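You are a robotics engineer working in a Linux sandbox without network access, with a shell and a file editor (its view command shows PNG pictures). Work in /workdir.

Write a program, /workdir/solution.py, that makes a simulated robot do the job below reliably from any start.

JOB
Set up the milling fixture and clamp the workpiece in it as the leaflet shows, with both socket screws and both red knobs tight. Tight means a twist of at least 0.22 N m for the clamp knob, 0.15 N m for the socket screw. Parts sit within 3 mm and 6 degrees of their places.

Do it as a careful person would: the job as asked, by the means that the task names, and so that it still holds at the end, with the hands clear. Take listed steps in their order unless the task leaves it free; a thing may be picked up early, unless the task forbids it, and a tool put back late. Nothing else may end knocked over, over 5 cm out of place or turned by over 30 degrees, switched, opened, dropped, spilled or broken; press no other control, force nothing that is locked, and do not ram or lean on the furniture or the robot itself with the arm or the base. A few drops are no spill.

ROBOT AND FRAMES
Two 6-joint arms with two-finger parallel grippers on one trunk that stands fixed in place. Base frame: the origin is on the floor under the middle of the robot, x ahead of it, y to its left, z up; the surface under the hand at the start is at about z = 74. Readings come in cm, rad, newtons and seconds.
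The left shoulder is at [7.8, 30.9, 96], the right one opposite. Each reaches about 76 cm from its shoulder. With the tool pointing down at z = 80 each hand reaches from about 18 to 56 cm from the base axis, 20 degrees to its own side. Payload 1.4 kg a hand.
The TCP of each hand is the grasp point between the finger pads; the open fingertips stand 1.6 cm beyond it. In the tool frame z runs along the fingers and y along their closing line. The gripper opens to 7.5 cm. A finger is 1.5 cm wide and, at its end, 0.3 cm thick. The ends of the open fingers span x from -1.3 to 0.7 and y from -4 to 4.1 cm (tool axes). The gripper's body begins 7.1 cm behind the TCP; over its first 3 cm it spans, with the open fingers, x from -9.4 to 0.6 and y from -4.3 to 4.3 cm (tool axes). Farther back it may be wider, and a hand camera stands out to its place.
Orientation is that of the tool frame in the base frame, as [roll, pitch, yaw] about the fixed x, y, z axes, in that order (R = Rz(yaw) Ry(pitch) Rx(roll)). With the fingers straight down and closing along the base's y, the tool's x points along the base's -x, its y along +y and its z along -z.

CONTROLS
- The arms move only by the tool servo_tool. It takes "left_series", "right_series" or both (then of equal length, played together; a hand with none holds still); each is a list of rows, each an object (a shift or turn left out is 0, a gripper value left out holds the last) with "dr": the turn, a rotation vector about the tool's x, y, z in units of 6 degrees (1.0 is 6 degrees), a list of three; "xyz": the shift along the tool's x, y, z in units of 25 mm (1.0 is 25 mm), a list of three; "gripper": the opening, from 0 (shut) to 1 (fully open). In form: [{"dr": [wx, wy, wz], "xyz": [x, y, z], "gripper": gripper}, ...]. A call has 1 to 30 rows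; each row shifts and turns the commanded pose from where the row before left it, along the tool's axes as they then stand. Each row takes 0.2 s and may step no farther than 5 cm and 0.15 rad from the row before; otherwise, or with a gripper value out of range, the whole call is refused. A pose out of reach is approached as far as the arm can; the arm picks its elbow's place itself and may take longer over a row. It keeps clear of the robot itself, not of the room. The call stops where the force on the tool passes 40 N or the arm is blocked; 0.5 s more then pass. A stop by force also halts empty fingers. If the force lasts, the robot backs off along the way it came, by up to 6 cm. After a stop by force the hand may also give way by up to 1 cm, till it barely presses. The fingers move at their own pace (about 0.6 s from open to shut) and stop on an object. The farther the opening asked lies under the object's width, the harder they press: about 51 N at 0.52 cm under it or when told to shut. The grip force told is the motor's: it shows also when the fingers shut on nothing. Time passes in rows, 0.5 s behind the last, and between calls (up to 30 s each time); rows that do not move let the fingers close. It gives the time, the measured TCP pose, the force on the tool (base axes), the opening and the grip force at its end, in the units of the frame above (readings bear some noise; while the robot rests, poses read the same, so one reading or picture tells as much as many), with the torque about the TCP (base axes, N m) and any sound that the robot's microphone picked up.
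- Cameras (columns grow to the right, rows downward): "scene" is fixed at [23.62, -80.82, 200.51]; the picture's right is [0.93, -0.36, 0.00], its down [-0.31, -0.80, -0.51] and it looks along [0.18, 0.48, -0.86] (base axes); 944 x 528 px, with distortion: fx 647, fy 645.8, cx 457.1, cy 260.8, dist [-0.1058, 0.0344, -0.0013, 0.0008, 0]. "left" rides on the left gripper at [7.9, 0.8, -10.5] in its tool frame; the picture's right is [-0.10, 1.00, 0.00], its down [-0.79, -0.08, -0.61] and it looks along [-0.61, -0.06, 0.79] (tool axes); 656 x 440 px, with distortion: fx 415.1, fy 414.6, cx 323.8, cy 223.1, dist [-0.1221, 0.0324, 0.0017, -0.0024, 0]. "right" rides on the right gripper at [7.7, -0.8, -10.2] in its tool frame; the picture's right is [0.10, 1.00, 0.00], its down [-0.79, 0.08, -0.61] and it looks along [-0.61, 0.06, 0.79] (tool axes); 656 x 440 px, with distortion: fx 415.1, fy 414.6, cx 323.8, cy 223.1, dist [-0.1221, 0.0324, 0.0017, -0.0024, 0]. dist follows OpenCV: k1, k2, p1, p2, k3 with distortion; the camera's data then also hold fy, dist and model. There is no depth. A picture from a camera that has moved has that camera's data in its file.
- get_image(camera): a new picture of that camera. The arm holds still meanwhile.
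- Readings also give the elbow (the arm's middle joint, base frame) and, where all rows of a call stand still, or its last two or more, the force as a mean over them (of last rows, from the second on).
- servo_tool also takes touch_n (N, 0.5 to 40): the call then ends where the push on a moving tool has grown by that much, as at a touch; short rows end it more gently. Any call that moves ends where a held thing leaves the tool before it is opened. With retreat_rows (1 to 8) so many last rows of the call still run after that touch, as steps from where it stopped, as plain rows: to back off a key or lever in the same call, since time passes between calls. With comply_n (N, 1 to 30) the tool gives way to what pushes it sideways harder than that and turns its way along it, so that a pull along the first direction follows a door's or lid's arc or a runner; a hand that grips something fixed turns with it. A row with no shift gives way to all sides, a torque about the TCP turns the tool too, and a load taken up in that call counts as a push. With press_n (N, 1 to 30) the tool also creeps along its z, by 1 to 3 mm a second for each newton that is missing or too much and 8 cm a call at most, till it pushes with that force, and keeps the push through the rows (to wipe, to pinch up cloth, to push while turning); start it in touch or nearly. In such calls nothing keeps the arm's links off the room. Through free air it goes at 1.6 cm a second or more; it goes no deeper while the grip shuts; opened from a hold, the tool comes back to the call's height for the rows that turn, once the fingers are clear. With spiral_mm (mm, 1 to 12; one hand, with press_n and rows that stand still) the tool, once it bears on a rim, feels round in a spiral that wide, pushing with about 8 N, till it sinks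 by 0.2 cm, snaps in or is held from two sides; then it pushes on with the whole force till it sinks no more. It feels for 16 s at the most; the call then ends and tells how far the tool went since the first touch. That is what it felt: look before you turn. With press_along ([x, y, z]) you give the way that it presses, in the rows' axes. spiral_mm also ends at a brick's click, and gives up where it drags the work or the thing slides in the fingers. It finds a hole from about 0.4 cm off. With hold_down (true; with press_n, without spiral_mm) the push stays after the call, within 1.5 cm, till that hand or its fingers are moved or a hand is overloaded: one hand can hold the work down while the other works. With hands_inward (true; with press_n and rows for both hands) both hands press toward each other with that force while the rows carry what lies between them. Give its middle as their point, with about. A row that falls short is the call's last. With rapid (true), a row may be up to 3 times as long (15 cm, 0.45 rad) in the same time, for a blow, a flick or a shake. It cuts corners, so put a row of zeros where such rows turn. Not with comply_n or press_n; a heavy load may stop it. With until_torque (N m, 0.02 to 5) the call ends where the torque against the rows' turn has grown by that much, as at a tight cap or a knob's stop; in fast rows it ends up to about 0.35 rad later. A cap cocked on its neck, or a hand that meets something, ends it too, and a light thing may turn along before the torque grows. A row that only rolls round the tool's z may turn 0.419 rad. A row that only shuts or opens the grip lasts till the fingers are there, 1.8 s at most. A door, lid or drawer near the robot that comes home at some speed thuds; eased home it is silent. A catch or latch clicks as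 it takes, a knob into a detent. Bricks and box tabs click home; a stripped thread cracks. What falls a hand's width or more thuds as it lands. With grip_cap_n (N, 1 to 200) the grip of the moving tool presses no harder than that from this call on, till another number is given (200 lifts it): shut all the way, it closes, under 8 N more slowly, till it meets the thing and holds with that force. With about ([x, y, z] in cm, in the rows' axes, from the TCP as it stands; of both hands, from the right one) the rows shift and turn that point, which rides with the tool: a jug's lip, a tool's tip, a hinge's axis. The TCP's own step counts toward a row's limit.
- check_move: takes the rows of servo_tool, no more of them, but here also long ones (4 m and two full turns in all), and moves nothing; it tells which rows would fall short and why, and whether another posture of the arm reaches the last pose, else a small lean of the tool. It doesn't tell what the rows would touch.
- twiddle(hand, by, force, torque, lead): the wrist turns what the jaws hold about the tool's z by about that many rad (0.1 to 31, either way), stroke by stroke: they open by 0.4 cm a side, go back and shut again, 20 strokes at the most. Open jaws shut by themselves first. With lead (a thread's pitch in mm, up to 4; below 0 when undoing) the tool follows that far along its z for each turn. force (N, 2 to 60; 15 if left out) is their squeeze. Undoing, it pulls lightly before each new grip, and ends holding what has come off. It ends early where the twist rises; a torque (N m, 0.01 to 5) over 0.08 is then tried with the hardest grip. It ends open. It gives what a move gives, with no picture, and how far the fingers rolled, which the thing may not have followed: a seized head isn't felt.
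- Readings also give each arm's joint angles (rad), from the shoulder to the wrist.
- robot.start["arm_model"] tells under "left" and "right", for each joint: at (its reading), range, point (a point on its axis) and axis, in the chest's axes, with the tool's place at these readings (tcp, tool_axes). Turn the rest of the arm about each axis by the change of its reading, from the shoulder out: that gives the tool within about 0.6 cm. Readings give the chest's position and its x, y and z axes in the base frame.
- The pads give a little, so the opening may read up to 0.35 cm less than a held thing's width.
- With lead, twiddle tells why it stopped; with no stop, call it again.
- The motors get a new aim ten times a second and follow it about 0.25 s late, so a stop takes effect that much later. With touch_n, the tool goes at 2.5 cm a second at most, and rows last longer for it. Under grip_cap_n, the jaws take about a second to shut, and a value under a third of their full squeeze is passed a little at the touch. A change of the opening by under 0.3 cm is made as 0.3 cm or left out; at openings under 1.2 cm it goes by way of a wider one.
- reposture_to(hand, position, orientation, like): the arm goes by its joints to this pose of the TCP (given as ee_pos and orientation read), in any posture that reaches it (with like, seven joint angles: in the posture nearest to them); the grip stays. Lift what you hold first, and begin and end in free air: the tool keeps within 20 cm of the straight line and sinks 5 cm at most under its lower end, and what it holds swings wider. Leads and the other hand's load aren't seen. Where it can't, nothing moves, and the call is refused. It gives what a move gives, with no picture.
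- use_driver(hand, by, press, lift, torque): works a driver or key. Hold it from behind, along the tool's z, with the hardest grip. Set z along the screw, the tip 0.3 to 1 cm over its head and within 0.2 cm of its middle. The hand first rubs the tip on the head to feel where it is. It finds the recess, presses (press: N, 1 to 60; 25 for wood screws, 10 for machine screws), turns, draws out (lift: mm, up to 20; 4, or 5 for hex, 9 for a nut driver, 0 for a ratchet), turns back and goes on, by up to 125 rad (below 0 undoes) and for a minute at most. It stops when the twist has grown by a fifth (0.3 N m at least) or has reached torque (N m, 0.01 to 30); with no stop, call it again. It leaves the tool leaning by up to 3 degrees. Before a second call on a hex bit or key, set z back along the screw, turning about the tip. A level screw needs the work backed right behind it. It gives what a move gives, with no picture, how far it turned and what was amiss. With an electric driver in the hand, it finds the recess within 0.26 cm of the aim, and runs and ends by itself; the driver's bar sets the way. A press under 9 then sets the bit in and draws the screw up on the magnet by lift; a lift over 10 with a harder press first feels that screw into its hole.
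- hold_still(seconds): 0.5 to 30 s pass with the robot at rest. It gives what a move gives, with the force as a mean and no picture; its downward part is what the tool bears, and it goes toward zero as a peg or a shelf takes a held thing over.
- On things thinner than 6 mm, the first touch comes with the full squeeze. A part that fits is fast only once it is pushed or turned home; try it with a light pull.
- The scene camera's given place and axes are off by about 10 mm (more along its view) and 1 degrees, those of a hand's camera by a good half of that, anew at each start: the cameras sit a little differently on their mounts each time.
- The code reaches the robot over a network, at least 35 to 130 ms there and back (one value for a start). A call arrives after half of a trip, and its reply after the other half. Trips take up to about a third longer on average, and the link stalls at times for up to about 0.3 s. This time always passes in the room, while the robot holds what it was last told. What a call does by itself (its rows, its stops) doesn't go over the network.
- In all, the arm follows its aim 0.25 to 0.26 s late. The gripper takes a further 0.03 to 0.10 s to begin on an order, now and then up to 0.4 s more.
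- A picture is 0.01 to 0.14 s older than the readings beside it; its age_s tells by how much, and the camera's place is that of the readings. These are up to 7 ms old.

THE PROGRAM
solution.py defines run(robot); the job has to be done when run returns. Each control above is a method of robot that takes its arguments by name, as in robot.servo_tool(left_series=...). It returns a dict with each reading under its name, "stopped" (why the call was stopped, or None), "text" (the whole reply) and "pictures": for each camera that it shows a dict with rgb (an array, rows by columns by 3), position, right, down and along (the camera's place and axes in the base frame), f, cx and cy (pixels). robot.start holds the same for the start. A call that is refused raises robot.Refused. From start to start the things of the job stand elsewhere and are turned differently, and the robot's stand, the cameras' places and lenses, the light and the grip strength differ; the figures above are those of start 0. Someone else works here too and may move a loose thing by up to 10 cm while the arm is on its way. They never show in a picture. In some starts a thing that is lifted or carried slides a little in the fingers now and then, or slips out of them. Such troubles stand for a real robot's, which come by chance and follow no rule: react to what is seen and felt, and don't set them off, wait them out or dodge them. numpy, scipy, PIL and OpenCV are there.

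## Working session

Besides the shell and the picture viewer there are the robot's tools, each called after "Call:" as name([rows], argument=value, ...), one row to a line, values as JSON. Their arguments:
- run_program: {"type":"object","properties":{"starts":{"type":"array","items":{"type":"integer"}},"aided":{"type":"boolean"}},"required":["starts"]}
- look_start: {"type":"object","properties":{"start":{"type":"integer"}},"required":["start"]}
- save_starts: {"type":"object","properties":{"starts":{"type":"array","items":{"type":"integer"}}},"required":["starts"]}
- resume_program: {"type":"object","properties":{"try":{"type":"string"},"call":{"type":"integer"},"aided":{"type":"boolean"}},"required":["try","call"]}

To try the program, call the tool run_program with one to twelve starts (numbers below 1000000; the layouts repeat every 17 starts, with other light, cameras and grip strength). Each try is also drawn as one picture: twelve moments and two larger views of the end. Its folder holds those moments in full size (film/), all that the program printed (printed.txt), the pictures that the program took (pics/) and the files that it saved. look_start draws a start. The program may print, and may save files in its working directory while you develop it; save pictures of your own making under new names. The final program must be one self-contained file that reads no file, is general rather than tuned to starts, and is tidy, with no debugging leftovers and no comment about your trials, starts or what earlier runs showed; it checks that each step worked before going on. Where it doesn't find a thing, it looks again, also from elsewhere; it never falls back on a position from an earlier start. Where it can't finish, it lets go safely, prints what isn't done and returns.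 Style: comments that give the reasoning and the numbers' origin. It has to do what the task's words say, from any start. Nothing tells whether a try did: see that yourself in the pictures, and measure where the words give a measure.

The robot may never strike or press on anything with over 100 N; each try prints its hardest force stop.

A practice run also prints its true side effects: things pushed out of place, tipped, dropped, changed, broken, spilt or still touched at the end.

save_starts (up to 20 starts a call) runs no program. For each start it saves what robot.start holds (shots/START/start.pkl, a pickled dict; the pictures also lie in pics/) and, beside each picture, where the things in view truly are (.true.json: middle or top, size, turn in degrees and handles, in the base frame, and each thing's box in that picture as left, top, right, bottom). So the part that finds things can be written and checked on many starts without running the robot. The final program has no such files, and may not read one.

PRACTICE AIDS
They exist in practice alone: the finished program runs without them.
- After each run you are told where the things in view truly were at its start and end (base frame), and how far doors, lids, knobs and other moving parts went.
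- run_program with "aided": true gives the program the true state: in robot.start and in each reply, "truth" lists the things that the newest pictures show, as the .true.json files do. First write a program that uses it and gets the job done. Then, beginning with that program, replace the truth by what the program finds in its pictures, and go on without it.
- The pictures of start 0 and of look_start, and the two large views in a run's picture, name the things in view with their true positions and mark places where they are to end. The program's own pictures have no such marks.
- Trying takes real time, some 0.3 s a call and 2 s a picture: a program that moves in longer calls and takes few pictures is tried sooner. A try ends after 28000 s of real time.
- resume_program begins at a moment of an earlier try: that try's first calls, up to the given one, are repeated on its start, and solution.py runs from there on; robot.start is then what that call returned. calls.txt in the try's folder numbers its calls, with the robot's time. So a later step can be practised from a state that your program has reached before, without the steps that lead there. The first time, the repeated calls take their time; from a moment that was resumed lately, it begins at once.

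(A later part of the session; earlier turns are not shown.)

```bash
cd /workdir && cat dev/src/75_cell.py dev/src/85_turn.py
```

```text
# --------------------------------------------------------------------------- the two arms at the table

FOLDED = -.1        # with the upper arm leaning farther back, the robot may find its own body in the way


class Cell:
    """The arms and what is known of their surroundings; moves them and takes pictures."""

    def __init__(self, robot):
        self.robot = robot
        self.random = np.random.default_rng(0)
        self.arms = [Arm(robot, side) for side in ("right", "left")]
        self.calibration = Calibration(self.arms)
        self.lens = {arm.side: View(arm, robot.start["pictures"][arm.side]) for arm in self.arms}
        self.plate = Thing(PLATE, pose())
        self.studs = [Thing(STUD, pose(level(place))) for place in STUDS]
        self.things = [self.plate, *self.studs]
        self.ghosts, self.slid_from, self.surveyed = [], [], False
        self.working = None                 # the arm that is out over the table

    def other(self, arm):
        return self.arms[arm is self.arms[0]]

    def obstacles(self, arm, without=()):
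        things = self.things if self.surveyed else [Thing(UNSEEN, arm.stand)]
        return [Thing(TRUNK, arm.stand)] + [thing for thing in things if thing not in without and thing is not arm.held]

    def body(self, arm):
        """An arm as an obstacle for the other one."""
        middles = np.linspace(*apply(arm.stand, arm.chain.joints(arm.q))[1:3], 4)
        pieces = [block("black", *zip(p - 5, p + 5)) for p in middles]
        return [Thing(Shape("arm", pieces), pose()), Thing(HAND, arm.tool())]

    def room(self, arm, q):
        """Clearance of the arm, with what it holds, at joint angles q (n x 6)."""
        balls = hand_balls(arm.opening)
        if arm.held:
            balls = np.vstack([balls, np.pad(apply(arm.grasp, arm.held.shape.skin), ((0, 0), (0, 1)))])
        return clearance(*arm_balls(arm, q, balls), self.obstacles(arm) + self.body(self.other(arm)))

    def way(self, arm, goal):
        """Joint angles that lead to the goal: straight over the things or, failing that, by some detour."""
        room_at = functools.partial(self.room, arm)
        for margin in (2.7, 1.5):       # on its way, a stretched arm sags by up to 2 cm
            if (way := route(arm, arm.goal, goal, room_at, margin)) is not None:
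                return way
        for _ in range(40):
            via = arm.chain.raised((arm.goal + goal) / 2 + self.random.normal(0, .35, 6), 8.)
            if arm.slack(via) > .1 and via[1] > FOLDED and room_at(via[None])[0] > 2:
                legs = [route(arm, *ends, room_at, 1.5) for ends in ((arm.goal, via), (via, goal))]
                if all(leg is not None for leg in legs):
                    return np.vstack(legs)
        raise NoWay("there is no free way for the arm")

    def travel(self, arm, goal):
        for _ in range(3):
            way = self.way(arm, goal)
            fading = np.exp(-norm(goal - arm.goal))     # what was learnt holds only near where it was
            arm.trim, arm.shift = arm.trim * fading, arm.shift * fading
            stopped = arm.follow(way)
            arm.resync()
            if not stopped:
                return
            LOG('TROUBLE travel stopped')
            arm.follow(arm.chain.raised(arm.goal, np.array([2., 4])))
            arm.resync()
        raise NoWay("the arm is stopped on its way")

    def park(self, arm):
        """Put the hand beside the robot, where it is in nobody's way."""
        heading = 1.15 * arm.out
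        place = arm.chain.base + 27 * np.array([np.cos(heading), np.sin(heading), 0]) + 4 * EZ
        self.travel(arm, arm.chain.angles(pose(place, attitude(heading, 0))))

    def go(self, arm, goal):
        """Travel, after the other arm has made room."""
        if self.working is not arm:
            if self.working:
                self.park(self.working)
            self.working = arm
        self.travel(arm, goal)

    def approach(self, arm, T):
        """Travel to just over a pose, since quick moves overshoot by a centimetre, and come down slowly."""
        self.go(arm, arm.chain.raised(arm.angles(T), 1.8))
        arm.slide(T)

    def viewpoints(self, arm, targets, distances, tilts, count=1500):
        """Random safe joint angles from which the camera faces one of the targets."""
        between = lambda low, high: self.random.uniform(low, high, count)
        target = targets[self.random.integers(len(targets), size=count)]
        outward = target - apply(arm.stand, [arm.chain.base])
        R = attitude(np.arctan2(outward[:, 1], outward[:, 0]) + between(-.9, .9), between(*tilts), between(-1.3, 1.3))
        # The fingers cover the picture's lower half, so the target is put into the upper one.
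        sight = unit(np.c_[between(-.25, .25), between(-.35, -.05), np.ones(count)]) * between(*distances)[:, None]
        sight = apply(arm.eye, sight)
        q = arm.angles(pose(target - (R @ sight[..., None])[..., 0], R))
        q = q[(arm.slack(q) > .1) & (q[:, 1] > FOLDED)]
        things = self.obstacles(arm)
        return q[clearance(*arm_balls(arm, q, hand_balls(arm.opening)), things, TABLE + 5) > 2] if len(q) else q

    def sees(self, arm, q, X):
        """Which points the camera would have in its picture, beside the fingers (n x m)."""
        lens = self.lens[arm.side]
        lens.opening = arm.opening
        return sample(lens.free(25), lens.pixels(apply(inv(arm.tool(q) @ arm.eye), X)), cv2.INTER_NEAREST) > 0

    def tour(self, arm, stops):
        """Take a picture at each of the joint angles, always going to the nearest next."""
        stops, views = list(stops), []
        while stops:
            with contextlib.suppress(NoWay):
                self.go(arm, stops.pop(int(np.argmin([abs(q - arm.goal).max() for q in stops]))))
                views.append(arm.look())
        return views

    def overview(self, arm, spots, times, distances):
        """Pictures that show each of the spots several times, as far as the arm can see them."""
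        spots = spots[norm(spots - apply(arm.stand, [arm.chain.base])) < 84]
        if not len(spots):
            return []
        q = self.viewpoints(arm, spots, distances, (-.6, .3), 4000)
        sight = (arm.tool(q) @ arm.eye)[:, None, :3, 3] - spots
        shown = self.sees(arm, q, spots) & (norm(sight) < distances[1] + 10) & (unit(sight)[..., 2] > .6)
        wanted, stops = np.full(len(spots), times), []
        while len(q) and (shown @ wanted).max() > min(5, len(spots) / 10):
            best = (shown @ wanted).argmax()
            stops.append(q[best])
            wanted = np.maximum(wanted - shown[best], 0)
            shown[abs(q - q[best]).max(1) < .25] = False
        return self.tour(arm, stops)

    def close_look(self, place, radius, elevation=1.4, distances=(14, 22)):
        """A picture of a place from nearby, from as nearly `elevation` rad over the horizon as can be."""
        X = place + np.vstack([radius * circle(8), [[0, 0, 0]]])
        options = []
        for arm in self.arms:
            q = self.viewpoints(arm, place[None], distances, (-.8, .7), 3000)
            q = q[self.sees(arm, q, X).all(1)] if len(q) else q
            if len(q):
                sight = (arm.tool(q) @ arm.eye)[:, :3, 3] - place
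                cost = (3 * abs(np.arcsin(unit(sight)[:, 2]) - elevation) + .1 * norm(sight) + .3 * abs(q - arm.goal).max(1)
                        - .1 * self.sees(arm, q, level(HOLES[norm(level(HOLES) - place) < 12])).sum(1) + 2 * (arm is not self.working))
                for k in cost.argsort()[:12]:
                    hidden = np.any([thing.hides(place + sight[k], X) & (thing.distance(X) > .3) for thing in self.things], 0)
                    options.append((cost[k] + 3 * hidden.mean(), arm, q[k]))
        for _, arm, q in sorted(options, key=lambda option: option[0]):
            if views := self.tour(arm, [q]):
                return views[0]
        if distances[1] < 40:
            return self.close_look(place, radius, elevation, np.add(distances, 8))
        raise Trouble("a place can't be looked at")

    def learn_from(self, view):
        """Add a picture to the calibration, if the plate is found in it by its holes."""
        camera = match_holes(view)
        if camera is not None:
            camera, information, good, share = fit_camera(view, camera, PLATE_EDGES, (6, 6, 5, 4, 3, 3, 2, 2, 2), 1.8)
            if good > 90 and share > .55:
                self.calibration.add(view, camera, information)
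                return True
        return False

    def calibrate(self, arm, wanted=12):
        """Look at the plate from postures as different as can be."""
        edges = PLATE_EDGES[::4, :3]
        for _ in range(3):
            known = [arm.true(links) for links, _, _ in self.calibration.sights[arm.side]]
            missing = max(wanted - len(known), 8 - sum(q[1:4].sum() < 3.1 for q in known))
            if missing <= 0:
                return
            q = self.viewpoints(arm, level(HOLES[2:6]), (20, 38), (-.2, .8), 5000)
            q = q[self.sees(arm, q, edges).mean(1) > .7]
            stops = []
            for _ in range(missing):
                stops.append(q[norm(q[:, None] - np.array(known + stops + [arm.goal])).min(1).argmax()])
            for view in self.tour(arm, stops):
                self.learn_from(view)
            self.calibration.solve()
        if len(self.calibration.sights[arm.side]) < wanted // 2:
            raise Trouble("the plate can't be seen well enough")

    def get_bearings(self):
        """Take the overview and calibrate both arms; gives the overview's pictures."""
        for arm in sorted(self.arms, key=lambda arm: -arm.out * arm.tool()[1, 3]):
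            arm.grip(FULL_OPENING)
            self.park(arm)
        views = []
        for arm in self.arms:
            half = apply(arm.stand, corners(np.arange(22, 82, 3), arm.out * np.arange(-6, 72, 3), [74]))
            own = self.overview(arm, half, 2, (28, 46))
            self.calibration.tips[arm.side] = fingertip_pixels(own)
            if not sum(self.learn_from(view) for view in own) + len(views):
                raise Trouble("the plate isn't found")
            self.calibration.solve()
            self.calibrate(arm)
            arm.table = table_colour(own)
            views += own
        return views

    def search(self, middle, radius):
        """Look round a place for the things that are missing."""
        steps = np.arange(-radius, radius + 1, 2.5)
        spots = level(middle[:2], TABLE) + corners(steps, steps, [0])
        spots = spots[(norm(spots[:, :2] - middle[:2]) < radius + 1) & (abs(spots[:, :2] - TABLE_MIDDLE) < TABLE_HALF).all(1)]
        away = [norm(spots - apply(arm.stand, [arm.chain.base])) - 10 * (arm is self.working) for arm in self.arms]
        views = []
        for arm, own in sorted(zip(self.arms, (away[0] <= away[1], away[0] > away[1])), key=lambda x: x[0] is not self.working):
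            if own.any():
                arm.grip(FULL_OPENING)
                views += self.overview(arm, spots[own], 3, (20, 34))
        low, high = spots.min(0)[:2] - 2, spots.max(0)[:2] + 2
        self.things += survey(views, self.things, (low + high) / 2, (high - low) / 2, self.ghosts)
        KEEP('search', (self, views, (low + high) / 2, (high - low) / 2))


# --------------------------------------------------------------------------- screwing down

PITCH = .125                                # M8
TURNS = {SCREW: 4, KNOB: 5.8}               # from the thread's start till the part bears
TIGHT = {SCREW: .15, KNOB: .22}             # N m, as the task asks
RUNNING = .06                               # N m that the wrist's own friction shows while it rolls
WIDEST = {SCREW: 1.3, KNOB: 3.6}
HEADINGS = rad(np.arange(180, -180, -6))    # clockwise, seen from above


def turning_grip(place, lean):
    """A tool pose on the upright axis through a place, with the lowest finger corner at its height."""
    R = attitude(0, lean)
    T = pose(place - R @ [np.clip(lean * .7, -.3, .3), 0, 1.2], R)
    return shifted(T, EZ * (place[2] - apply(T, [[.7 if lean >= 0 else -.7, 0, 1.6]])[0, 2]))


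def swept(place, tool, angles):
    """A tool pose turned about the upright axis through a place."""
    return np.array([about(place, R) for R in turn(2, angles)]) @ tool


def longest_run(good):
    """The first and last heading of the longest stretch over which `good` holds; it is circular."""
    first = good.argmin()
    runs = [list(run) for ok, run in itertools.groupby(range(first, first + len(good)), lambda k: good[k % len(good)]) if ok]
    return HEADINGS[0] + (HEADINGS[1] - HEADINGS[0]) * np.array(max(runs, key=len, default=[0]))[[0, -1]]


class Turner(Hands):
    """Turns screws and knobs in strokes. The hand may lean: it swings round their axis as a whole."""

    def sweep(self, arm, seat, tool, drop=0.):
        """The headings between which the hand can swing round a seat's part, there and `drop` cm lower."""
        balls = hand_balls(WIDEST[seat.shape] + TAKE_GAPE, WIDEST[seat.shape] - .4 * (seat.shape is KNOB))
        tools = swept(seat.T[:3, 3], tool, HEADINGS)
        good = np.min([arm.slack(arm.angles(shifted(tools, z * EZ))) for z in (1.5, -drop)], 0) > .08
        if good.any():
            good[good] = cramp(arm, shifted(tools[good], -drop * EZ), balls, self.obstacles(arm, [seat.part])) < 2.5
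        return longest_run(good)

    def best_sweep(self, seat, z, drop):
        """The arm, its first pose and the angle of the longest stroke, with the fingertips at the height z."""
        options = []
        for arm, lean in itertools.product(self.arms, rad(np.arange(-24, 43, 6))):
            tool = turning_grip(level(seat.T[:2, 3], z), lean)
            first, last = self.sweep(arm, seat, tool, drop)
            options.append(((first - last) * (1 - .4 * abs(lean - .1)) * (1 + .1 * (arm is self.working)),
                            arm, swept(seat.T[:3, 3], tool, [first])[0], first - last))
        _, arm, tool, angle = max(options, key=lambda option: option[0])
        if angle < .3:
            raise Trouble(f"there is no room to turn the {seat.shape.name}")
        return arm, tool, angle

    def stroke(self, arm, seat, angle, press=0.):
        """Swing the hand clockwise round a seat, its aim `press` cm too low; gives the twists felt (N m).

        The robot's own stop on torque is misled by the arm's friction, so the twist is read
        between short pieces. It grows by 0.75 N m a radian once the part bears. Fingers slip
        on a screw's head at about 0.3 N m; a knob is left when it has 1.5 times what is asked.
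        """
        place, tool, arm.goal = seat.T[:3, 3], shifted(arm.tool(), -press * EZ), arm.q
        done, twists = 0, [0]
        while done < angle - .05 and not (seat.shape is KNOB and twists[-1] > 1.5 * TIGHT[KNOB]):
            piece = min(angle - done, 2 if seat.turns < TURNS[seat.shape] - 1 else .4 if seat.shape is KNOB else .8)
            if arm.follow(arm.angles(swept(place, tool, -done - np.linspace(0, piece, int(piece / .115) + 2)[1:]))):
                break
            done += piece
            seat.turns += seat.caught * piece / (2 * np.pi)
            twists.append(arm.torque[2] + np.cross(arm.tool()[:3, 3] - place, arm.force)[2] / 100 - RUNNING)
        return twists

    def catch(self, arm, seat, angle):
        """Turn the part in the hand a little, pressing it; a light pull then tells whether the thread has it."""
        start = arm.tool()
        self.stroke(arm, seat, angle, 1.5)
        before = arm.tool()
        arm.slide(shifted(before, .7 * EZ), learn=False)
        caught = arm.tool()[2, 3] < min(before[2, 3] + .25, start[2, 3] + .6)
        LOG('  pull', before[2, 3] - start[2, 3], arm.tool()[2, 3] - before[2, 3], arm.force, caught)
        arm.slide(shifted(before, -.1 * EZ), learn=False)
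        if not caught:
            arm.lower(arm.tool()[:3, 3], start[2, 3] - .4)
        return caught

    def screw_in(self, seat, home):
        """Turn a seat's screw or knob till its thread has caught and, if it is to go `home`, on till it is tight."""
        shape, place = seat.shape, seat.T[:3, 3]
        # The fingertips follow the knob's rim down; at a screw they stay just over the block.
        z, drop = (seat.start + 1, seat.start - place[2]) if shape is KNOB else (BLOCK.height + .2, 0)
        arm, first, angle = self.best_sweep(seat, z, drop)
        LOG('sweep', shape.name, arm.side, f'{np.degrees(angle):.0f} lean {np.degrees(np.arccos(-first[2,2])):.0f}')
        arm.grip(WIDEST[shape] + TAKE_GAPE)
        self.approach(arm, shifted(first, 2 * EZ))
        self.register(arm.look(), place + z * EZ)
        twists, misses = [0, 0], 0
        while True:
            tool = shifted(first, -min(seat.turns * PITCH, drop) * EZ)
            self.reach_down(arm, tool)
            held = -.7 < arm.grip(0) - WIDEST[shape] < .2
            swung = lambda: wrap(-gap(arm.tool(), tool)[5] - 2.5) + 2.5
            if held and not seat.caught:
                seat.caught = self.catch(arm, seat, min(angle, .8))
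            if held and seat.caught:
                twists += (own := self.stroke(arm, seat, angle - swung()))
                LOG(f'  stroke {seat.turns:.1f} o {arm.opening:.2f}', np.array(own[1:]))
            misses += not (held and seat.caught and arm.opening > .5)
            twist = sorted(twists)[-1 if shape is KNOB else -2]     # slipping fingers give a rougher reading
            finished = twist > (1.5 if shape is KNOB else 1.3) * TIGHT[shape] if home else seat.caught
            arm.step(np.zeros(6))
            if not seat.caught:
                arm.grip(WIDEST[shape] + .3)
            arm.grip(WIDEST[shape] + TAKE_GAPE)
            if finished or misses > 7 or seat.turns > 2 * TURNS[shape]:
                break
            self.rise(arm, .9)
            arm.follow(arm.angles(swept(place, shifted(tool, .9 * EZ), np.linspace(-swung(), 0, int(abs(swung()) / .125) + 2))))
            if not held:
                self.register(arm.look(), place + z * EZ)
        self.rise(arm, 3)
        if not seat.caught:
            raise Trouble(f"the {shape.name} doesn't catch its thread")
        if home:
            if twist < TIGHT[shape]:
                raise Trouble(f"the {shape.name} isn't tight")
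            seat.part.T = seat.T
```

```bash
cd /workdir && cat dev/src/90_job.py dev/src/70_plan.py dev/src/72_grips.py
```

```text
# --------------------------------------------------------------------------- the job

class Job(Turner):
    def __init__(self, robot):
        super().__init__(robot)
        self.seats = [seat for step in leaflet_steps() for seat in step]
        DEV['cell'] = self
        self.done = []                      # the seats whose parts are in and, if threaded, tight

    def loose(self, shape):
        return [thing for thing in self.things if thing.shape is shape and all(seat.part is not thing for seat in self.seats)]

    def astray(self, shape):
        """The loose things of a kind that are on the plate."""
        return [thing for thing in self.loose(shape) if self.plate.distance(thing.middle[None])[0] < thing.middle[2] + .1]

    def look_around(self):
        views = self.get_bearings()
        KEEP('views', (self, views))
        self.things.append(find_leaflet(views))
        self.things += survey(views, self.things, TABLE_MIDDLE, TABLE_HALF)
        self.surveyed = True

    def next_move(self, seat, attempt):
        """A move toward filling a seat, or None. What can hardly be gripped where it lies is slid elsewhere first."""
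        # What lies on the plate is in the way there, so it goes first.
        for shape in PARTS:
            if shape is not seat.shape and (move := fetch(self, sources(self, self.astray(shape), np.inf))):
                return move
        for loose in (self.astray(seat.shape)[:1], self.loose(seat.shape)):
            for worst in (7 + attempt, np.inf) if loose else ():
                if (starts := sources(self, loose, worst)) and (move := plan(self, seat, starts) or fetch(self, starts)):
                    return move
                for thing in loose:
                    steady = thing.shape in FLAT or abs(thing.T[2, 2]) < .9        # what stands would topple
                    if np.isinf(worst) and thing.shape in PEGS and thing.T[2, 2] > .9 and (move := snatch(self, thing)):
                        return move
                    if (steady or np.isinf(worst)) and (move := slide_plan(self, thing)):
                        return move
        return None

    def look_again(self, shape, everywhere):
        """Nothing of a kind is found or within reach: perhaps the pictures have misled."""
        for thing in self.loose(shape):
            self.look_for(thing)
        if everywhere or not self.loose(shape):
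            self.search(TABLE_MIDDLE, 70)
        if not self.loose(shape):
            self.ghosts = []

    def carry_out(self, move):
        """Make a move; tells whether that has filled its seat."""
        arm, thing = move.arm, move.thing
        try:
            try:
                if isinstance(move, Slide):
                    self.shove(move)
                elif self.take(move):
                    if not move.seat:
                        self.lay_down(move)
                    else:
                        self.insert(move, self.seats[0].part if thing.shape is SCREW else None)
                        return self.is_seated(move.seat, thing)
            except Dropped:
                raise
            except Trouble as trouble:
                LOG('TROUBLE', trouble)
                arm.failures.append((move.end if arm.held else move.start) @ move.grip)
                self.rise(arm, 2)
                if arm.held:
                    self.put_aside(arm)
        except Dropped as trouble:
            LOG('TROUBLE', trouble)
            thing.T, arm.held = arm.part(), None
            self.rise(arm, 3)
            arm.grip(move.width + move.gape)
            if move.seat and norm((thing.T - move.seat.T)[:2, 3]) < 1:      # it may have fallen into its place
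                thing.T = nearest_twin(thing.shape, move.seat.at(move.seat.start), thing.T)
                if self.is_seated(move.seat, thing, felt=False):
                    return True
            self.look_for(thing)
        return False

    def fill(self, seat):
        looks = 0
        for attempt in range(24):
            if not (move := self.next_move(seat, attempt)):
                if (looks := looks + 1) > 4:
                    raise Trouble(f"the {seat.shape.name} is " + ("out of reach" if self.loose(seat.shape) else "not found"))
                self.look_again(seat.shape, looks > 2)
                continue
            if self.carry_out(move):
                seat.part = move.thing
                if seat.shape in (PIN, BUTTON, POST, WORKPIECE):
                    self.marks.append(move.thing)
            if seat.shape is SCREW and move.seat and not self.block_is_usable():
                raise Upset("the setting block doesn't stay in its place")
            if seat.part:
                return
        raise Trouble(f"the {seat.shape.name} couldn't be fitted")

    def block_is_usable(self):
        """Whether each screw that is in goes through the block, and the others could draw it to its place."""
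        return self.locate_block(self.seats[0].part) and all(
            norm(block_hole(self.seats[0].part, seat) - seat.T[:2, 3]) < (.7 if seat.part else 2) for seat in self.seats[1:3])

    def mount_block(self):
        """The block and both screws. The second one's thread is started: it keeps the block from swinging with the first."""
        for _ in range(4):
            try:
                for seat in self.seats[:3]:
                    if not seat.part:
                        checkpoint(self, seat.shape.name)
                        self.fill(seat)
                if not seat.caught:
                    checkpoint(self, 'catch')
                    self.tighten(seat, home=False)
                return
            except Upset as trouble:
                LOG('TROUBLE', trouble)
                for seat in self.seats[:3]:
                    seat.part = None
        raise Trouble("the setting block doesn't stay in its place")

    def tighten(self, seat, home=True):
        """Screw a seat's part in, a little or `home`. One whose thread doesn't catch is set in anew."""
        for last in (False, False, False, True):
            try:
                return self.screw_in(seat, home)
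            except Trouble as trouble:
                LOG('TROUBLE', trouble)
                if last:
                    raise
                self.rise(self.working, 3)
            if not seat.caught:
                part, seat.part = seat.part, None
                if seat.shape is SCREW and not self.block_is_usable():
                    raise Upset("the setting block doesn't stay in its place")
                self.look_for(part)
                self.fill(seat)

    def work(self):
        """The leaflet's steps, in their order."""
        self.mount_block()
        for seat in self.seats:
            if seat in self.done:
                continue
            if not seat.part:
                checkpoint(self, seat.shape.name)
                self.fill(seat)
            if seat.shape in TIGHT:
                checkpoint(self, 'turn')
                self.tighten(seat)
            self.done.append(seat)

    def stand_clear(self):
        """Put down what a hand still holds, and take the hand away from the work."""
        if arm := self.working:
            with contextlib.suppress(Trouble, self.robot.Refused):
                if arm.held:
                    self.put_aside(arm)
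            with contextlib.suppress(Trouble, self.robot.Refused):
                self.park(arm)

    def report(self):
        missing = [("tighten" if seat.part else "fit") + " the " + seat.shape.name for seat in self.seats
                   if seat not in self.done and (not seat.part or seat.shape in TIGHT)]
        print("Not done: " + ", ".join(missing) if missing else "The fixture is set up and the workpiece is clamped.")


def run(robot):
    job = Job(robot)
    try:
        job.look_around()
        job.work()
    except Exception as trouble:        # whatever it is, the hands have to let go and get clear
        LOG(traceback.format_exc()[-900:])
        print("Giving up:", trouble)
    checkpoint(job, 'end')
    job.stand_clear()
    job.report()
# --------------------------------------------------------------------------- keeping clear

def arm_balls(arm, q, hand):
    """Middles and radii of balls that fill the hand and the arm, for joint angles q (n x 6)."""
    joints = apply(arm.stand, arm.chain.joints(q))
    share = np.array([0, .25, .5, .75, 1])[:, None]
    forearm = joints[:, 1:2] * (1 - share) + joints[:, 2:3] * share
    return (np.concatenate([apply(arm.tool(q), hand[:, :3]), forearm], 1),
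            np.r_[hand[:, 3], [5.] * len(share)])


def clearance(X, radii, things, floor=TABLE, enough=3.):
    """The least room (cm, up to `enough`) that each set of balls X (n x m x 3) has."""
    room = np.minimum((X[..., 2] - radii).min(1) - floor, enough)
    reach = radii + enough
    low, high = (X - reach[:, None]).min((0, 1)), (X + reach[:, None]).max((0, 1))
    under = X[..., 2] - reach
    for thing in things:
        points = apply(thing.T, thing.shape.points)
        a, b = points.min(0), points.max(0)
        if (a < high).all() and (b > low).all():
            i, j = np.nonzero((under < b[2]) & (abs(X[..., 0] - (a[0] + b[0]) / 2) < reach + (b[0] - a[0]) / 2)
                              & (abs(X[..., 1] - (a[1] + b[1]) / 2) < reach + (b[1] - a[1]) / 2))
            np.minimum.at(room, i, thing.distance(X[i, j]) - radii[j])
    return room


def route(arm, start, goal, room_at, margin):
    """Joint angles from start to goal: up, across no higher than need be, and down; or None.

    `room_at(q)` gives the clearance. Near the two ends the way may be as tight as they are.
    """
    span = max(abs(goal - start).max() / .1, norm(arm.tool(goal)[:3, 3] - arm.tool(start)[:3, 3]) / 1.5)
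    share = np.linspace(0, 1, int(span) + 2)
    level_way = start + share[:, None] * (goal - start)
    ends = room_at(level_way[[0, -1]]) - .1
    widening = .27 * margin * span
    needed = np.minimum(margin, np.minimum(ends[0] + widening * share, ends[1] + widening * (1 - share)))
    rises = np.r_[np.arange(-9, 12, 1.5), 12:31:3]
    grid = arm.chain.raised(level_way[:, None], rises)
    free = room_at(grid.reshape(-1, 6)).reshape(grid.shape[:2]) >= needed[:, None]
    free &= (arm.slack(grid) > .03) | (rises >= 0)
    # The cheapest chain of free cells; within a column it may climb while the cells are free.
    cost, came = np.where(rises == 0, 0, np.inf), []
    for column in free:
        stretch = np.where(column, np.cumsum(~column), np.nan)
        total = np.where(stretch[:, None] == stretch, cost + .3 * abs(rises[:, None] - rises), np.inf)
        cost = total.min(1) + .5 * rises
        came.append(total.argmin(1))
    chain = [list(rises).index(0)]
    if np.isinf(cost[chain[0]]):
        return None
    for before in came[::-1]:
        chain.insert(0, before[chain[0]])
    height = arm.tool(level_way)[:, 2, 3]
    z = height + np.maximum(rises[chain[:-1]], rises[chain[1:]])
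    z = np.minimum(np.maximum.accumulate(z), np.maximum.accumulate(z[::-1])[::-1])     # no dips
    way = arm.chain.raised(level_way, z - height)
    up, down = (arm.chain.raised(level_way[k], np.linspace(0, z[k] - height[k], int((z[k] - height[k]) / 1.5) + 2))
                for k in (0, -1))
    if ((room_at(way) < needed - .3).any() or arm.slack(way).min() < min(arm.slack(level_way).min(), .02) - .005
            or any(room_at(leg).min() < min(end, margin) - .15 for leg, end in zip((up, down), ends))):
        return None
    return np.vstack([up[1:], thinned(way), down[::-1][1:]])


def thinned(path, tolerance=.006):
    """The path without the points that lie about on the way between their neighbours."""
    if len(path) < 3:
        return path[1:]
    off = abs(path - np.linspace(path[0], path[-1], len(path))).max(1)
    worst = off.argmax()
    if off[worst] < tolerance:
        return path[-1:]
    return np.vstack([thinned(path[:worst + 1], tolerance), thinned(path[worst:], tolerance)])


# --------------------------------------------------------------------------- ways to hold a part

class Grips:
    """Ways to pinch a shape across one width: tool poses in the shape's frame, and their costs.

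    The pads close along the y axis of `frame` and touch the shape within the ranges `x` and
    `z` there. The wider the touch is spread, the better the grip resists twisting.
    """

    def __init__(self, shape, width, x, z, frame=np.eye(4), extra=0):
        self.shape, self.width = shape, width
        touch = corners(np.linspace(*x, int((x[1] - x[0]) / .2) + 1), [0], np.linspace(*z, 13))
        anchors = corners(np.linspace(*x, int((x[1] - x[0]) / 1.6) // 2 * 2 + 3)[1:-1], [0], [max(np.mean(z), z[1] - .8)])
        self.top = z[1]
        steepest = 180 if len(shape.rests) > 1 and shape.folds in (0, 6) else 66
        R = turn(1, rad(np.arange(-steepest, min(steepest + 1, 180), 6.))) @ DOWN
        if shape.folds == 1 or width == shape.height:       # no twin has the camera on the other side
            R = np.concatenate([R, turn(2, np.pi) @ R])
        # The anchor lies on the finger's last 1.3 cm.
        spots = corners((-.5, -.25, 0, .25, .5) if x[1] - x[0] < 1 else (-.4, 0, .4), [0], (1.45, 1.3, 1.1, .9, .6, .3))
        poses = (pose(anchors[:, None, None], R[:, None]) @ pose(-spots)).reshape(-1, 4, 4)
        on = apply(inv(poses), touch)
        inside = np.min([1.6 - on[..., 2], on[..., 2] + 1, FINGER_EDGE - on[..., 0], (on[..., 0] - on[..., 2] + 2.3) * .7], 0)
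        weight = np.clip(inside / .3, 0, 1) + 1e-6
        middle = weight @ touch / weight.sum(1)[:, None]
        spread = np.sqrt((weight * norm(touch - middle[:, None]) ** 2).sum(1) / weight.sum(1))
        hanging = abs(middle[:, 0])
        cost = extra + (.5 + (.03 + shape.grams / 1500) * hanging) / (spread + .05) + 1 - np.minimum(weight.sum(1) / 12, 1)
        good = (spread > .09) & (weight.sum(1) > 3)
        self.poses, self.costs = frame @ poses[good], cost[good]


ACROSS = turn(2, np.pi / 2)
ALL_GRIPS = [*(Grips(shape, 1.6, (0, 0), (1.2, 2.4)) for shape in (BUTTON, PIN, BALL)),
             Grips(POST, 1.6, (0, 0), (1.2, 4.2)), Grips(PIN, 1, (0, 0), (2.4, 3.4), extra=2),
             Grips(SCREW, 1.3, (0, 0), (2.2, 3)), Grips(WASHER, 2.2, (0, 0), (0, .8)),
             Grips(KNOB, 3.2, (-.8, .8), (1.2, 2.2)), Grips(STRAP, 2.4, (-4.1, 3.1), (0, 1.2)),
             Grips(BLOCK, 2.4, (-3, 3), (0, 1.6)), Grips(BLOCK, 6, (-1.2, 1.2), (0, 1.6), pose(R=ACROSS)),
             Grips(WORKPIECE, 5.6, (-5.6, 5.6), (0, 1.8)),
             # What lies across the arm's way can be taken by its two ends.
             *(Grips(shape, shape.height, (-.2, .2), (-.25, .25), pose(shape.middle, shape.rests[1].T @ ACROSS), extra=1)
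               for shape in (SCREW, BUTTON, PIN, POST, BALL))]
GRIPS = {shape: [grips for grips in ALL_GRIPS if grips.shape is shape] for shape in PARTS}


def twins(shape, T):
    """The poses that look like T. For a round thing that lies, the two with its y axis level."""
    if shape.folds or abs(T[2, 2]) > .9:
        count = shape.folds or 24
        return T @ pose(R=turn(2, np.arange(count) * 2 * np.pi / count))
    return T @ pose(R=turn(2, np.arctan2(T[2, 1], T[2, 0]) + np.array([0, np.pi])))


def cramp(arm, tools, balls, things):
    """The cost of too little room. The fingertips may come close to what lies flat under them."""
    X, radii = arm_balls(arm, arm.angles(tools), balls)
    tips = np.r_[balls[:, 2] > .9, np.zeros(len(radii) - len(balls), bool)]
    body = clearance(X[:, ~tips], radii[~tips], things, TABLE, 1.)
    under = clearance(X[:, tips], radii[tips], things, TABLE, .4)
    beside = clearance(X[:, tips] + .3 * EZ, radii[tips], things, TABLE, .7)
    room = np.minimum(body + .15, beside + .3)
    return np.where((np.minimum(body, under) > .04) & (beside > .12), 1.5 * (1 / np.maximum(room, .1) - 1) + .05 / np.maximum(under, .04), np.inf)


def stances(arm, grips, T, gape, things, rises):
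    """For each grip, the least cost of holding the part at T, and the twin of T that has it.

    The hand must have room there and `rises` over it, with the fingers up to `gape` wider
    than the part. The cost is infinite where it hasn't, and grows near limits and obstacles.
    Without `things` only the table counts, which is much quicker.
    """
    copies = twins(grips.shape, T)
    tools = copies[:, None] @ grips.poses
    balls = hand_balls(min(grips.width + gape, FULL_OPENING), grips.width)
    upward = tools[:1 if abs(T[2, 2]) > .999 else None, :, 2]
    low = (upward[..., :3] @ balls[:, :3].T - balls[:, 3]).min(-1) + upward[..., 3] - TABLE
    cost = np.full(tools.shape[:2], np.inf)
    twin, grip = np.nonzero((abs(tools[..., 2, 1]) < .46) & (low > .04))
    slack = np.min([arm.slack(arm.angles(shifted(tools[twin, grip], rise * EZ))) for rise in rises], 0)
    cost[twin, grip] = np.where(slack > .04, .12 / np.maximum(slack, .04), np.inf)
    for failed in arm.failures:
        cost += 1.5 * (norm((tools - failed)[..., :3, :].reshape(*cost.shape, 12) * np.tile([1, 1, 1, .1], 3)) < .45)
    # From less than 28 degrees above, the camera tells distances poorly.
    cost += (np.maximum(.47 - tools[..., 2, :3] @ unit(arm.eye[:3, 3] - 1.3 * EZ), 0) / .2) ** 2
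    if things is None:
        cost += .05 / np.clip(low, .04, .4)
        return cost.min(0), copies[cost.argmin(0)]
    # Clearance takes the longest to work out: each grip's twins are tried best first, till one has room.
    best, chosen, every = np.full(cost.shape[1], np.inf), np.zeros(cost.shape[1], int), np.arange(cost.shape[1])
    for twin in cost.argsort(0):
        grip = np.nonzero(cost[twin, every] < best - .5)[0]
        if len(grip):
            twin = twin[grip]
            total = cost[twin, grip] + np.max([cramp(arm, shifted(tools[twin, grip], rise * EZ), balls, things)
                                               for rise in rises], 0)
            better = total < best[grip]
            best[grip[better]], chosen[grip[better]] = total[better], twin[better]
    return best, copies[chosen]


class Seat(Thing):
    """A part's place. Coming down, the part meets its guide at the height `entry` and is let go
    at `release`. A threaded one then rests at `start`, and is screwed down from there."""

    def __init__(self, shape, place, z, entry, start=None, release=None, yaw=0):
        super().__init__(shape, pose(level(place, z), turn(2, rad(yaw))))
        self.entry, self.start = entry, start or z
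        self.release = release or self.start
        # What is set down is pressed a little; what falls the last bit may be held that much too low.
        self.aim, self.lowest = (release, release - .4) if release else (self.start - .35, self.start)
        self.part, self.caught, self.turns = None, False, 0.

    def at(self, z):
        return shifted(self.T, EZ * (z - self.T[2, 3]))


def leaflet_steps():
    """The places, in the leaflet's order.

    The collars stand 1.2 cm high and carry the workpiece (1.8 cm), on which the straps
    (1.2 cm) and then the washers (0.8 cm) lie.
    """
    pegs = lambda shape, holes: [Seat(shape, hole, -1.2, 0) for hole in holes]
    return [[Seat(BLOCK, TAPPED_HOLES.mean(0), 0, 0, yaw=90)],
            [Seat(SCREW, hole, -.6, 1.6, start=-.1, release=.3) for hole in TAPPED_HOLES],
            pegs(PIN, PIN_HOLES) + pegs(BUTTON, BUTTON_HOLES),
            pegs(BALL, BALL_HOLES) + pegs(POST, POST_HOLES),
            [Seat(WORKPIECE, (0, 0), 1.2, 2.7, yaw=90)],
            [Seat(STRAP, stud, 3, STUD_TOP, yaw=-90 * np.sign(stud[1])) for stud in STUDS],
            [Seat(WASHER, stud, 4.2, STUD_TOP, release=4.7) for stud in STUDS],
            [Seat(KNOB, stud, 5, STUD_TOP, start=5.72) for stud in STUDS]]
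```

```bash
cd /workdir && cat dev/src/00_head.py dev/rec.py dev/e13.py; grep -n "def hand_balls" -B22 -A25 dev/src/40_shapes.py
```

```text
"""Set up the milling fixture and clamp the workpiece, in the leaflet's order."""
import contextlib
import functools
import itertools

import cv2
import numpy as np
from scipy.optimize import least_squares
from scipy.spatial import ConvexHull
from scipy.spatial.transform import Rotation

cv2.setNumThreads(1)
EX, EY, EZ = np.eye(3)
DOWN = np.diag([-1., 1., -1.])      # fingers down, closing along y, camera toward the robot
rad = np.radians


class Trouble(Exception):
    """A step didn't work; the message says which."""


class NoWay(Trouble):
    """The arm can't get to a pose without touching something."""


class Upset(Trouble):
    """A part that was in its place has been pushed out of it."""


class Dropped(Trouble):
    """The part has slipped out of the fingers."""


# --------------------------------------------------------------------------- poses
# A pose is a 4 x 4 matrix; most helpers also take stacks of them.

def turn(axis, angle):
    """Rotation matrices about coordinate axis 0, 1 or 2."""
    angle = np.asarray(angle, float)
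    i, j = (axis + 1) % 3, (axis + 2) % 3
    R = np.zeros(angle.shape + (3, 3))
    R[..., axis, axis] = 1
    R[..., i, i] = R[..., j, j] = np.cos(angle)
    R[..., j, i] = np.sin(angle)
    R[..., i, j] = -np.sin(angle)
    return R


def rot(vector):
    return Rotation.from_rotvec(vector).as_matrix()


def rotvec(R):
    return Rotation.from_matrix(R).as_rotvec()


def pose(p=(0, 0, 0), R=np.eye(3)):
    p, R = np.asarray(p, float), np.asarray(R, float)
    T = np.zeros(np.broadcast_shapes(p.shape[:-1], R.shape[:-2]) + (4, 4))
    T[..., :3, :3], T[..., :3, 3], T[..., 3, 3] = R, p, 1
    return T


def inv(T):
    R = np.swapaxes(T[..., :3, :3], -1, -2)
    return pose(-(R @ T[..., :3, 3:])[..., 0], R)


def apply(T, X):
    """Points X (n x 3) carried by the pose or poses T."""
    return np.asarray(X, float) @ np.swapaxes(T[..., :3, :3], -1, -2) + T[..., None, :3, 3]


def shifted(T, d):
    return pose(T[..., :3, 3] + d, T[..., :3, :3])


def nudged(T, v):
    """T shifted by v[:3] and turned about its own origin by v[3:], in the outer axes."""
    return pose(T[:3, 3] + v[:3], rot(v[3:]) @ T[:3, :3])


def gap(A, B):
    """The nudge that takes B to A."""
    turned = A[..., :3, :3] @ np.swapaxes(B[..., :3, :3], -1, -2)
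    return np.concatenate([A[..., :3, 3] - B[..., :3, 3], rotvec(turned)], -1)


def about(point, R):
    """The motion that turns by R about a point."""
    return pose(point - R @ point, R)


def norm(v):
    return np.linalg.norm(v, axis=-1)


def unit(v):
    v = np.asarray(v, float)
    return v / np.maximum(norm(v), 1e-12)[..., None]


def wrap(angle, period=2 * np.pi):
    return (angle + period / 2) % period - period / 2


def attitude(heading, tilt, roll=0.):
    """Tool axes: fingers down, rolled, then tipped forward along a heading (rad)."""
    return turn(2, heading) @ turn(1, -np.asarray(tilt)) @ turn(2, roll) @ DOWN


import pickle, time, os, sys, traceback, io
np.set_printoptions(precision=2, suppress=True, linewidth=200)
class Rec:
    """dev only: logs replies"""
    def __init__(self, robot, first=0):
        self.r=robot; self.Refused=robot.Refused; self.start=robot.start; self.log=[]; self.last=robot.start; self.first=first; self.pics=0; DEV['robot']=self
    def __getattr__(self, name):
        if name.startswith('__') or name in ('r','log'): raise AttributeError(name)
        def call(**k):
            try: x=getattr(self.r,name)(**k)
            except self.Refused as e:
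                self.log.append((name,k,'REFUSED '+str(e))); LOG('REFUSED',name,e); raise
            y={a:b for a,b in x.items() if a!='pictures'}
            y['pictures']={c:{a:b for a,b in p.items() if a!='rgb'} for c,p in (x.get('pictures') or {}).items()}
            self.log.append((name,k,y))
            if 't' in x: self.last=x
            self.reply=x
            if x.get('stopped'): LOG('    STOPPED',x['stopped'])
            return x
        return call
    @property
    def n(self): return self.first+sum(not isinstance(x[2],str) for x in self.log)
    def dump(self):
        pickle.dump((dict(self.start),self.log),open('log.pkl','wb')); open('dev.txt','w').write('\n'.join(DEV['lines'])+'\n')
DEV={'lines':[],'robot':None,'pic':0}
def _names():
    out={}
    for k,v in globals().items():
        if isinstance(v,Shape) or (isinstance(v,type) and v.__module__==Shape.__module__): out[id(v)]=k
    return out
def dumps(x):
    names=_names(); f=io.BytesIO()
    class P(pickle.Pickler):
        def persistent_id(self,o):
            if isinstance(o,Rec): return 'ROBOT'
            if isinstance(o,View): o.__dict__.pop('image',None); o.__dict__.pop('open',None)
            return names.get(id(o))
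    P(f).dump(x); return f.getvalue()
def loads(b,robot=None):
    class U(pickle.Unpickler):
        def persistent_load(self,k): return robot if k=='ROBOT' else globals()['Arm' if k=='_c' else k]
    return U(io.BytesIO(b)).load()
def checkpoint(x,tag=''):
    n=DEV['robot'].n; open(f'ck_{n}.pkl','wb').write(dumps(x)); LOG(f'== ck {n} {tag}')
def LOG(*a,view=None,things=()):
    r=DEV['robot']
    if r is None: return
    line=f"{r.n:4d} {r.last.get('t',0):6.0f} "+' '.join(f'{x:.2f}' if isinstance(x,float) else str(x) for x in a)
    if view is not None:
        DEV['pic']+=1; tr=TRUTH(things[0]) if things else None
        if tr is not None: line+=f" ERR{(things[0].middle-tr[0]).round(2)} y{tr[1]:.0f} t{tr[2]:.0f}"; view.truth=tr
        line+=f" #{DEV['pic']}"
        im=cv2.resize(view.rgb,None,fx=2,fy=2,interpolation=cv2.INTER_CUBIC); im=(255*(im/255.)**.7).astype(np.uint8)
        for t in things:
            for u,v in shown_edges(view,t)[1]*2+.5: im[max(int(v),0):int(v)+2,max(int(u),0):int(u)+2]=(255,0,255)
        u,v=(view.project([things[0].middle])[0]*2).astype(int) if things else view.size
        u,v=np.clip(u,260,im.shape[1]-260),np.clip(v,220,im.shape[0]-220)
        im=np.ascontiguousarray(im[v-220:v+220,u-260:u+260]); cv2.putText(im,f"#{DEV['pic']}",(5,20),0,.7,(255,255,0),2)
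        cv2.imwrite(f"o_{DEV['pic']}.jpg",im[:,:,::-1])
        open(f"v_{DEV['pic']}.pkl",'wb').write(dumps((view,things)))
    DEV['lines'].append(line)
def guarded(robot,f):
    try: f()
    except Exception as e: LOG(traceback.format_exc()[-900:]); print(repr(e))
    finally: robot.dump()
def KEEP(name,x):
    if DEV['robot'] is not None: open(f"{name}_{DEV['robot'].n}.pkl",'wb').write(dumps(x))
def resumed(robot,run,n):
    robot=Rec(robot,n); c=loads(open(f'/workdir/runs/{run}/ck_{n}.pkl','rb').read(),robot); DEV['cell']=c; return robot,c
ORIGIN={0:(47,-5),1:(47,5),2:(42,-15),3:(52,-10),4:(42,-10),5:(42,-5),6:(52,-5),7:(47,-10),8:(47,-15),9:(52,0),10:(47,-5),11:(47,5),12:(52,-10),14:(52,-10),13:(42,-5),15:(42,0),16:(47,0)}
def TRUTH(thing):
    """true middle (plate frame), yaw, tilt of the nearest thing of that kind"""
    r=DEV['robot']; t=r.reply.get('truth') if r and hasattr(r,'log') and r.log else None
    if not t: return None
    t=t['things'] if isinstance(t,dict) else t
    c=DEV.get('cell'); o=-c.arms[0].stand[:3,:3].T@c.arms[0].stand[:3,3]
    o=min((np.r_[x-.3,y,76] for x,y in ORIGIN.values()),key=lambda p:norm(p-o))
    own=[(np.array(x['centre'])-o,x['yaw'],x['tilt']) for x in t if x['name'].split()[-1]==thing.shape.name.split()[-1] and ('block' not in x['name'] or x['name']==thing.shape.name)]
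    return min(own,key=lambda x:norm(x[0]-thing.middle)) if own else None
def auto(robot,*options):
    """resume from whichever (run, call) has this start's readings"""
    for run,n in options:
        st,log=pickle.load(open(f'/workdir/runs/{run}/log.pkl','rb')); rs=[x[2] for x in log if not isinstance(x[2],str)]
        first=int(open(f'/workdir/runs/{run}/dev.txt').read().split()[-1]) if 0 else 0
        if any('t' in r and abs(r['t']-robot.start['t'])<.3 and norm(np.subtract(r['left_ee_pos'],robot.start['left_ee_pos']))+norm(np.subtract(r['right_ee_pos'],robot.start['right_ee_pos']))<.5 for r in rs if 't' in robot.start): return resumed(robot,run,n)
    raise KeyError(list(robot.start))
def BOTH(seat):
    """true screw and block, from the seat"""
    a=TRUTH(Thing(SCREW,seat.at(.3))); b=TRUTH(Thing(BLOCK,pose(level(TAPPED_HOLES.mean(0)))))
    s=f'S{a[0]-level(seat.T[:2,3])-1.5*EZ}t{a[2]:.0f}' if a else ''
    return s+(f' B{(b[0]-level(TAPPED_HOLES.mean(0),.8))}y{wrap(b[1]-90,180):.0f}t{b[2]:.0f}' if b else '')
def KEEP(name,x):
    if DEV['robot'] is not None and name=='search' and DEV.setdefault('kept',0)<4: DEV['kept']+=1; open(f"{name}_{DEV['robot'].n}.pkl",'wb').write(dumps(x))
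_run=run
def run(robot):
    if robot.start.get('t',1)==0:
        robot=Rec(robot); return guarded(robot,lambda:_run(robot))
    robot,c=resumed(robot,*eval(open('/workdir/dev/from.txt').read()))
    def job():
        c.work(); checkpoint(c,'end'); c.stand_clear(); c.report()
    guarded(robot,job)
CPU={}
def timed(f,name):
    def g(*a,**k):
        t=time.process_time()
        try: return f(*a,**k)
        finally: c=CPU.setdefault(name,[0,0]); c[0]+=time.process_time()-t; c[1]+=1
    return g
for _n in 'survey find_leaflet plan sources slide_plan fetch recognise register fit_in_hand route landings LOG checkpoint match_holes'.split(): globals()[_n]=timed(globals()[_n],_n)
for _c,_ns in ((Cell,'viewpoints'),(Turner,'best_sweep'),(Calibration,'solve'),(Arm,'send')):
    for _n in _ns.split(): setattr(_c,_n,timed(getattr(_c,_n),_n))
_dump=Rec.dump
def _d(self):
    import resource
    DEV['lines'].append('99999 CPU %.0f rss %d '%(time.process_time(),resource.getrusage(0).ru_maxrss/1024)+' '.join(f'{k}:{v[0]:.0f}/{v[1]}' for k,v in CPU.items())); _dump(self)
Rec.dump=_d
33-
34-def corners(x, y, z):
35-    return np.array(list(itertools.product(x, y, z)), float)
36-
37-
38-def hand_outline(opening):
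39-    """Convex point clouds that cover what the hand camera sees of the hand."""
40-    clouds = [corners((-9.4, 1.3), (-6, 6), (-5.9, -9))]
41-    for side in (-1, 1):
42-        rings = [corners((back, FINGER_EDGE), side * (opening / 2 + np.array([0, thick])), [z])
43-                 for z, back, thick in FINGER]
44-        clouds += [np.vstack(pair) for pair in zip(rings, rings[1:])]
45-    return clouds
46-
47-
48-def lowest_corner(R, opening):
49-    """The fingertips' lowest corner, from the TCP, for tool axes R (... x 3 x 3)."""
50-    z, back, thick = FINGER[0]
51-    ends = corners((back, FINGER_EDGE), np.array([-1, 1]) * (opening / 2 + thick), [z]) @ np.swapaxes(R, -1, -2)
52-    return np.take_along_axis(ends, ends[..., 2:].argmin(-2, keepdims=True), -2)[..., 0, :]
53-
54-
55:def hand_balls(opening, shut=None):
56-    """Balls (x, y, z, radius) that fill the hand, its fingers anywhere from `shut` to `opening`.
57-
58-    Those far from the fingertips are 0.6 cm too large: small turns move them more.
59-    """
60-    balls = []
61-    inner = opening if shut is None else shut
62-    for z in (1.45, 1, .5, 0, -.6, -1.3, -2.1, -3, -4, -5.2, -6.4):
63-        back, thick = (np.interp(-z, -FINGER[:, 0], FINGER[:, k]) for k in (1, 2))
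64-        r = thick / 2
65-        for x in np.linspace(back + 1.1 * r, FINGER_EDGE - r, int((FINGER_EDGE - back) / (.45 + 1.2 * r)) + 2):
66-            for y in np.linspace(inner, opening, int((opening - inner) / (1.2 + 2 * r) + .9) + 1) / 2 + r:
67-                balls += [[x, y, z, r], [x, -y, z, r]]
68-        if r > .4:      # the outer corner, which large balls round off
69-            balls += [[FINGER_EDGE - .3, side * (opening / 2 + thick - .3), z, .4] for side in (-1, 1)]
70-    balls += [[*p, 2.1] for p in corners(np.linspace(-7.9, -.8, 4), np.linspace(-4, 4, 5), [-8.6])]
71-    balls += [[-4.4, 0, z, 4.6] for z in (-13, -16.6)]                      # motor and wrist
72-    balls += [[*(p @ turn(1, rad(37.6)) + [8.6, 0, -11.4]), 1] for p in corners((-.8, .8), (-1.4, 0, 1.4), (-.8, .8))]   # camera
73-    balls += [[x, 0, -12.5, 2] for x in (1.5, 4, 6.5)]                      # its stalk
74-    return np.array(balls)
75-
76-
77-class Piece:
78-    """A convex piece of a thing, with its faces' planes and points along its edges."""
79-
80-    def __init__(self, colour, points, turned=False):
```

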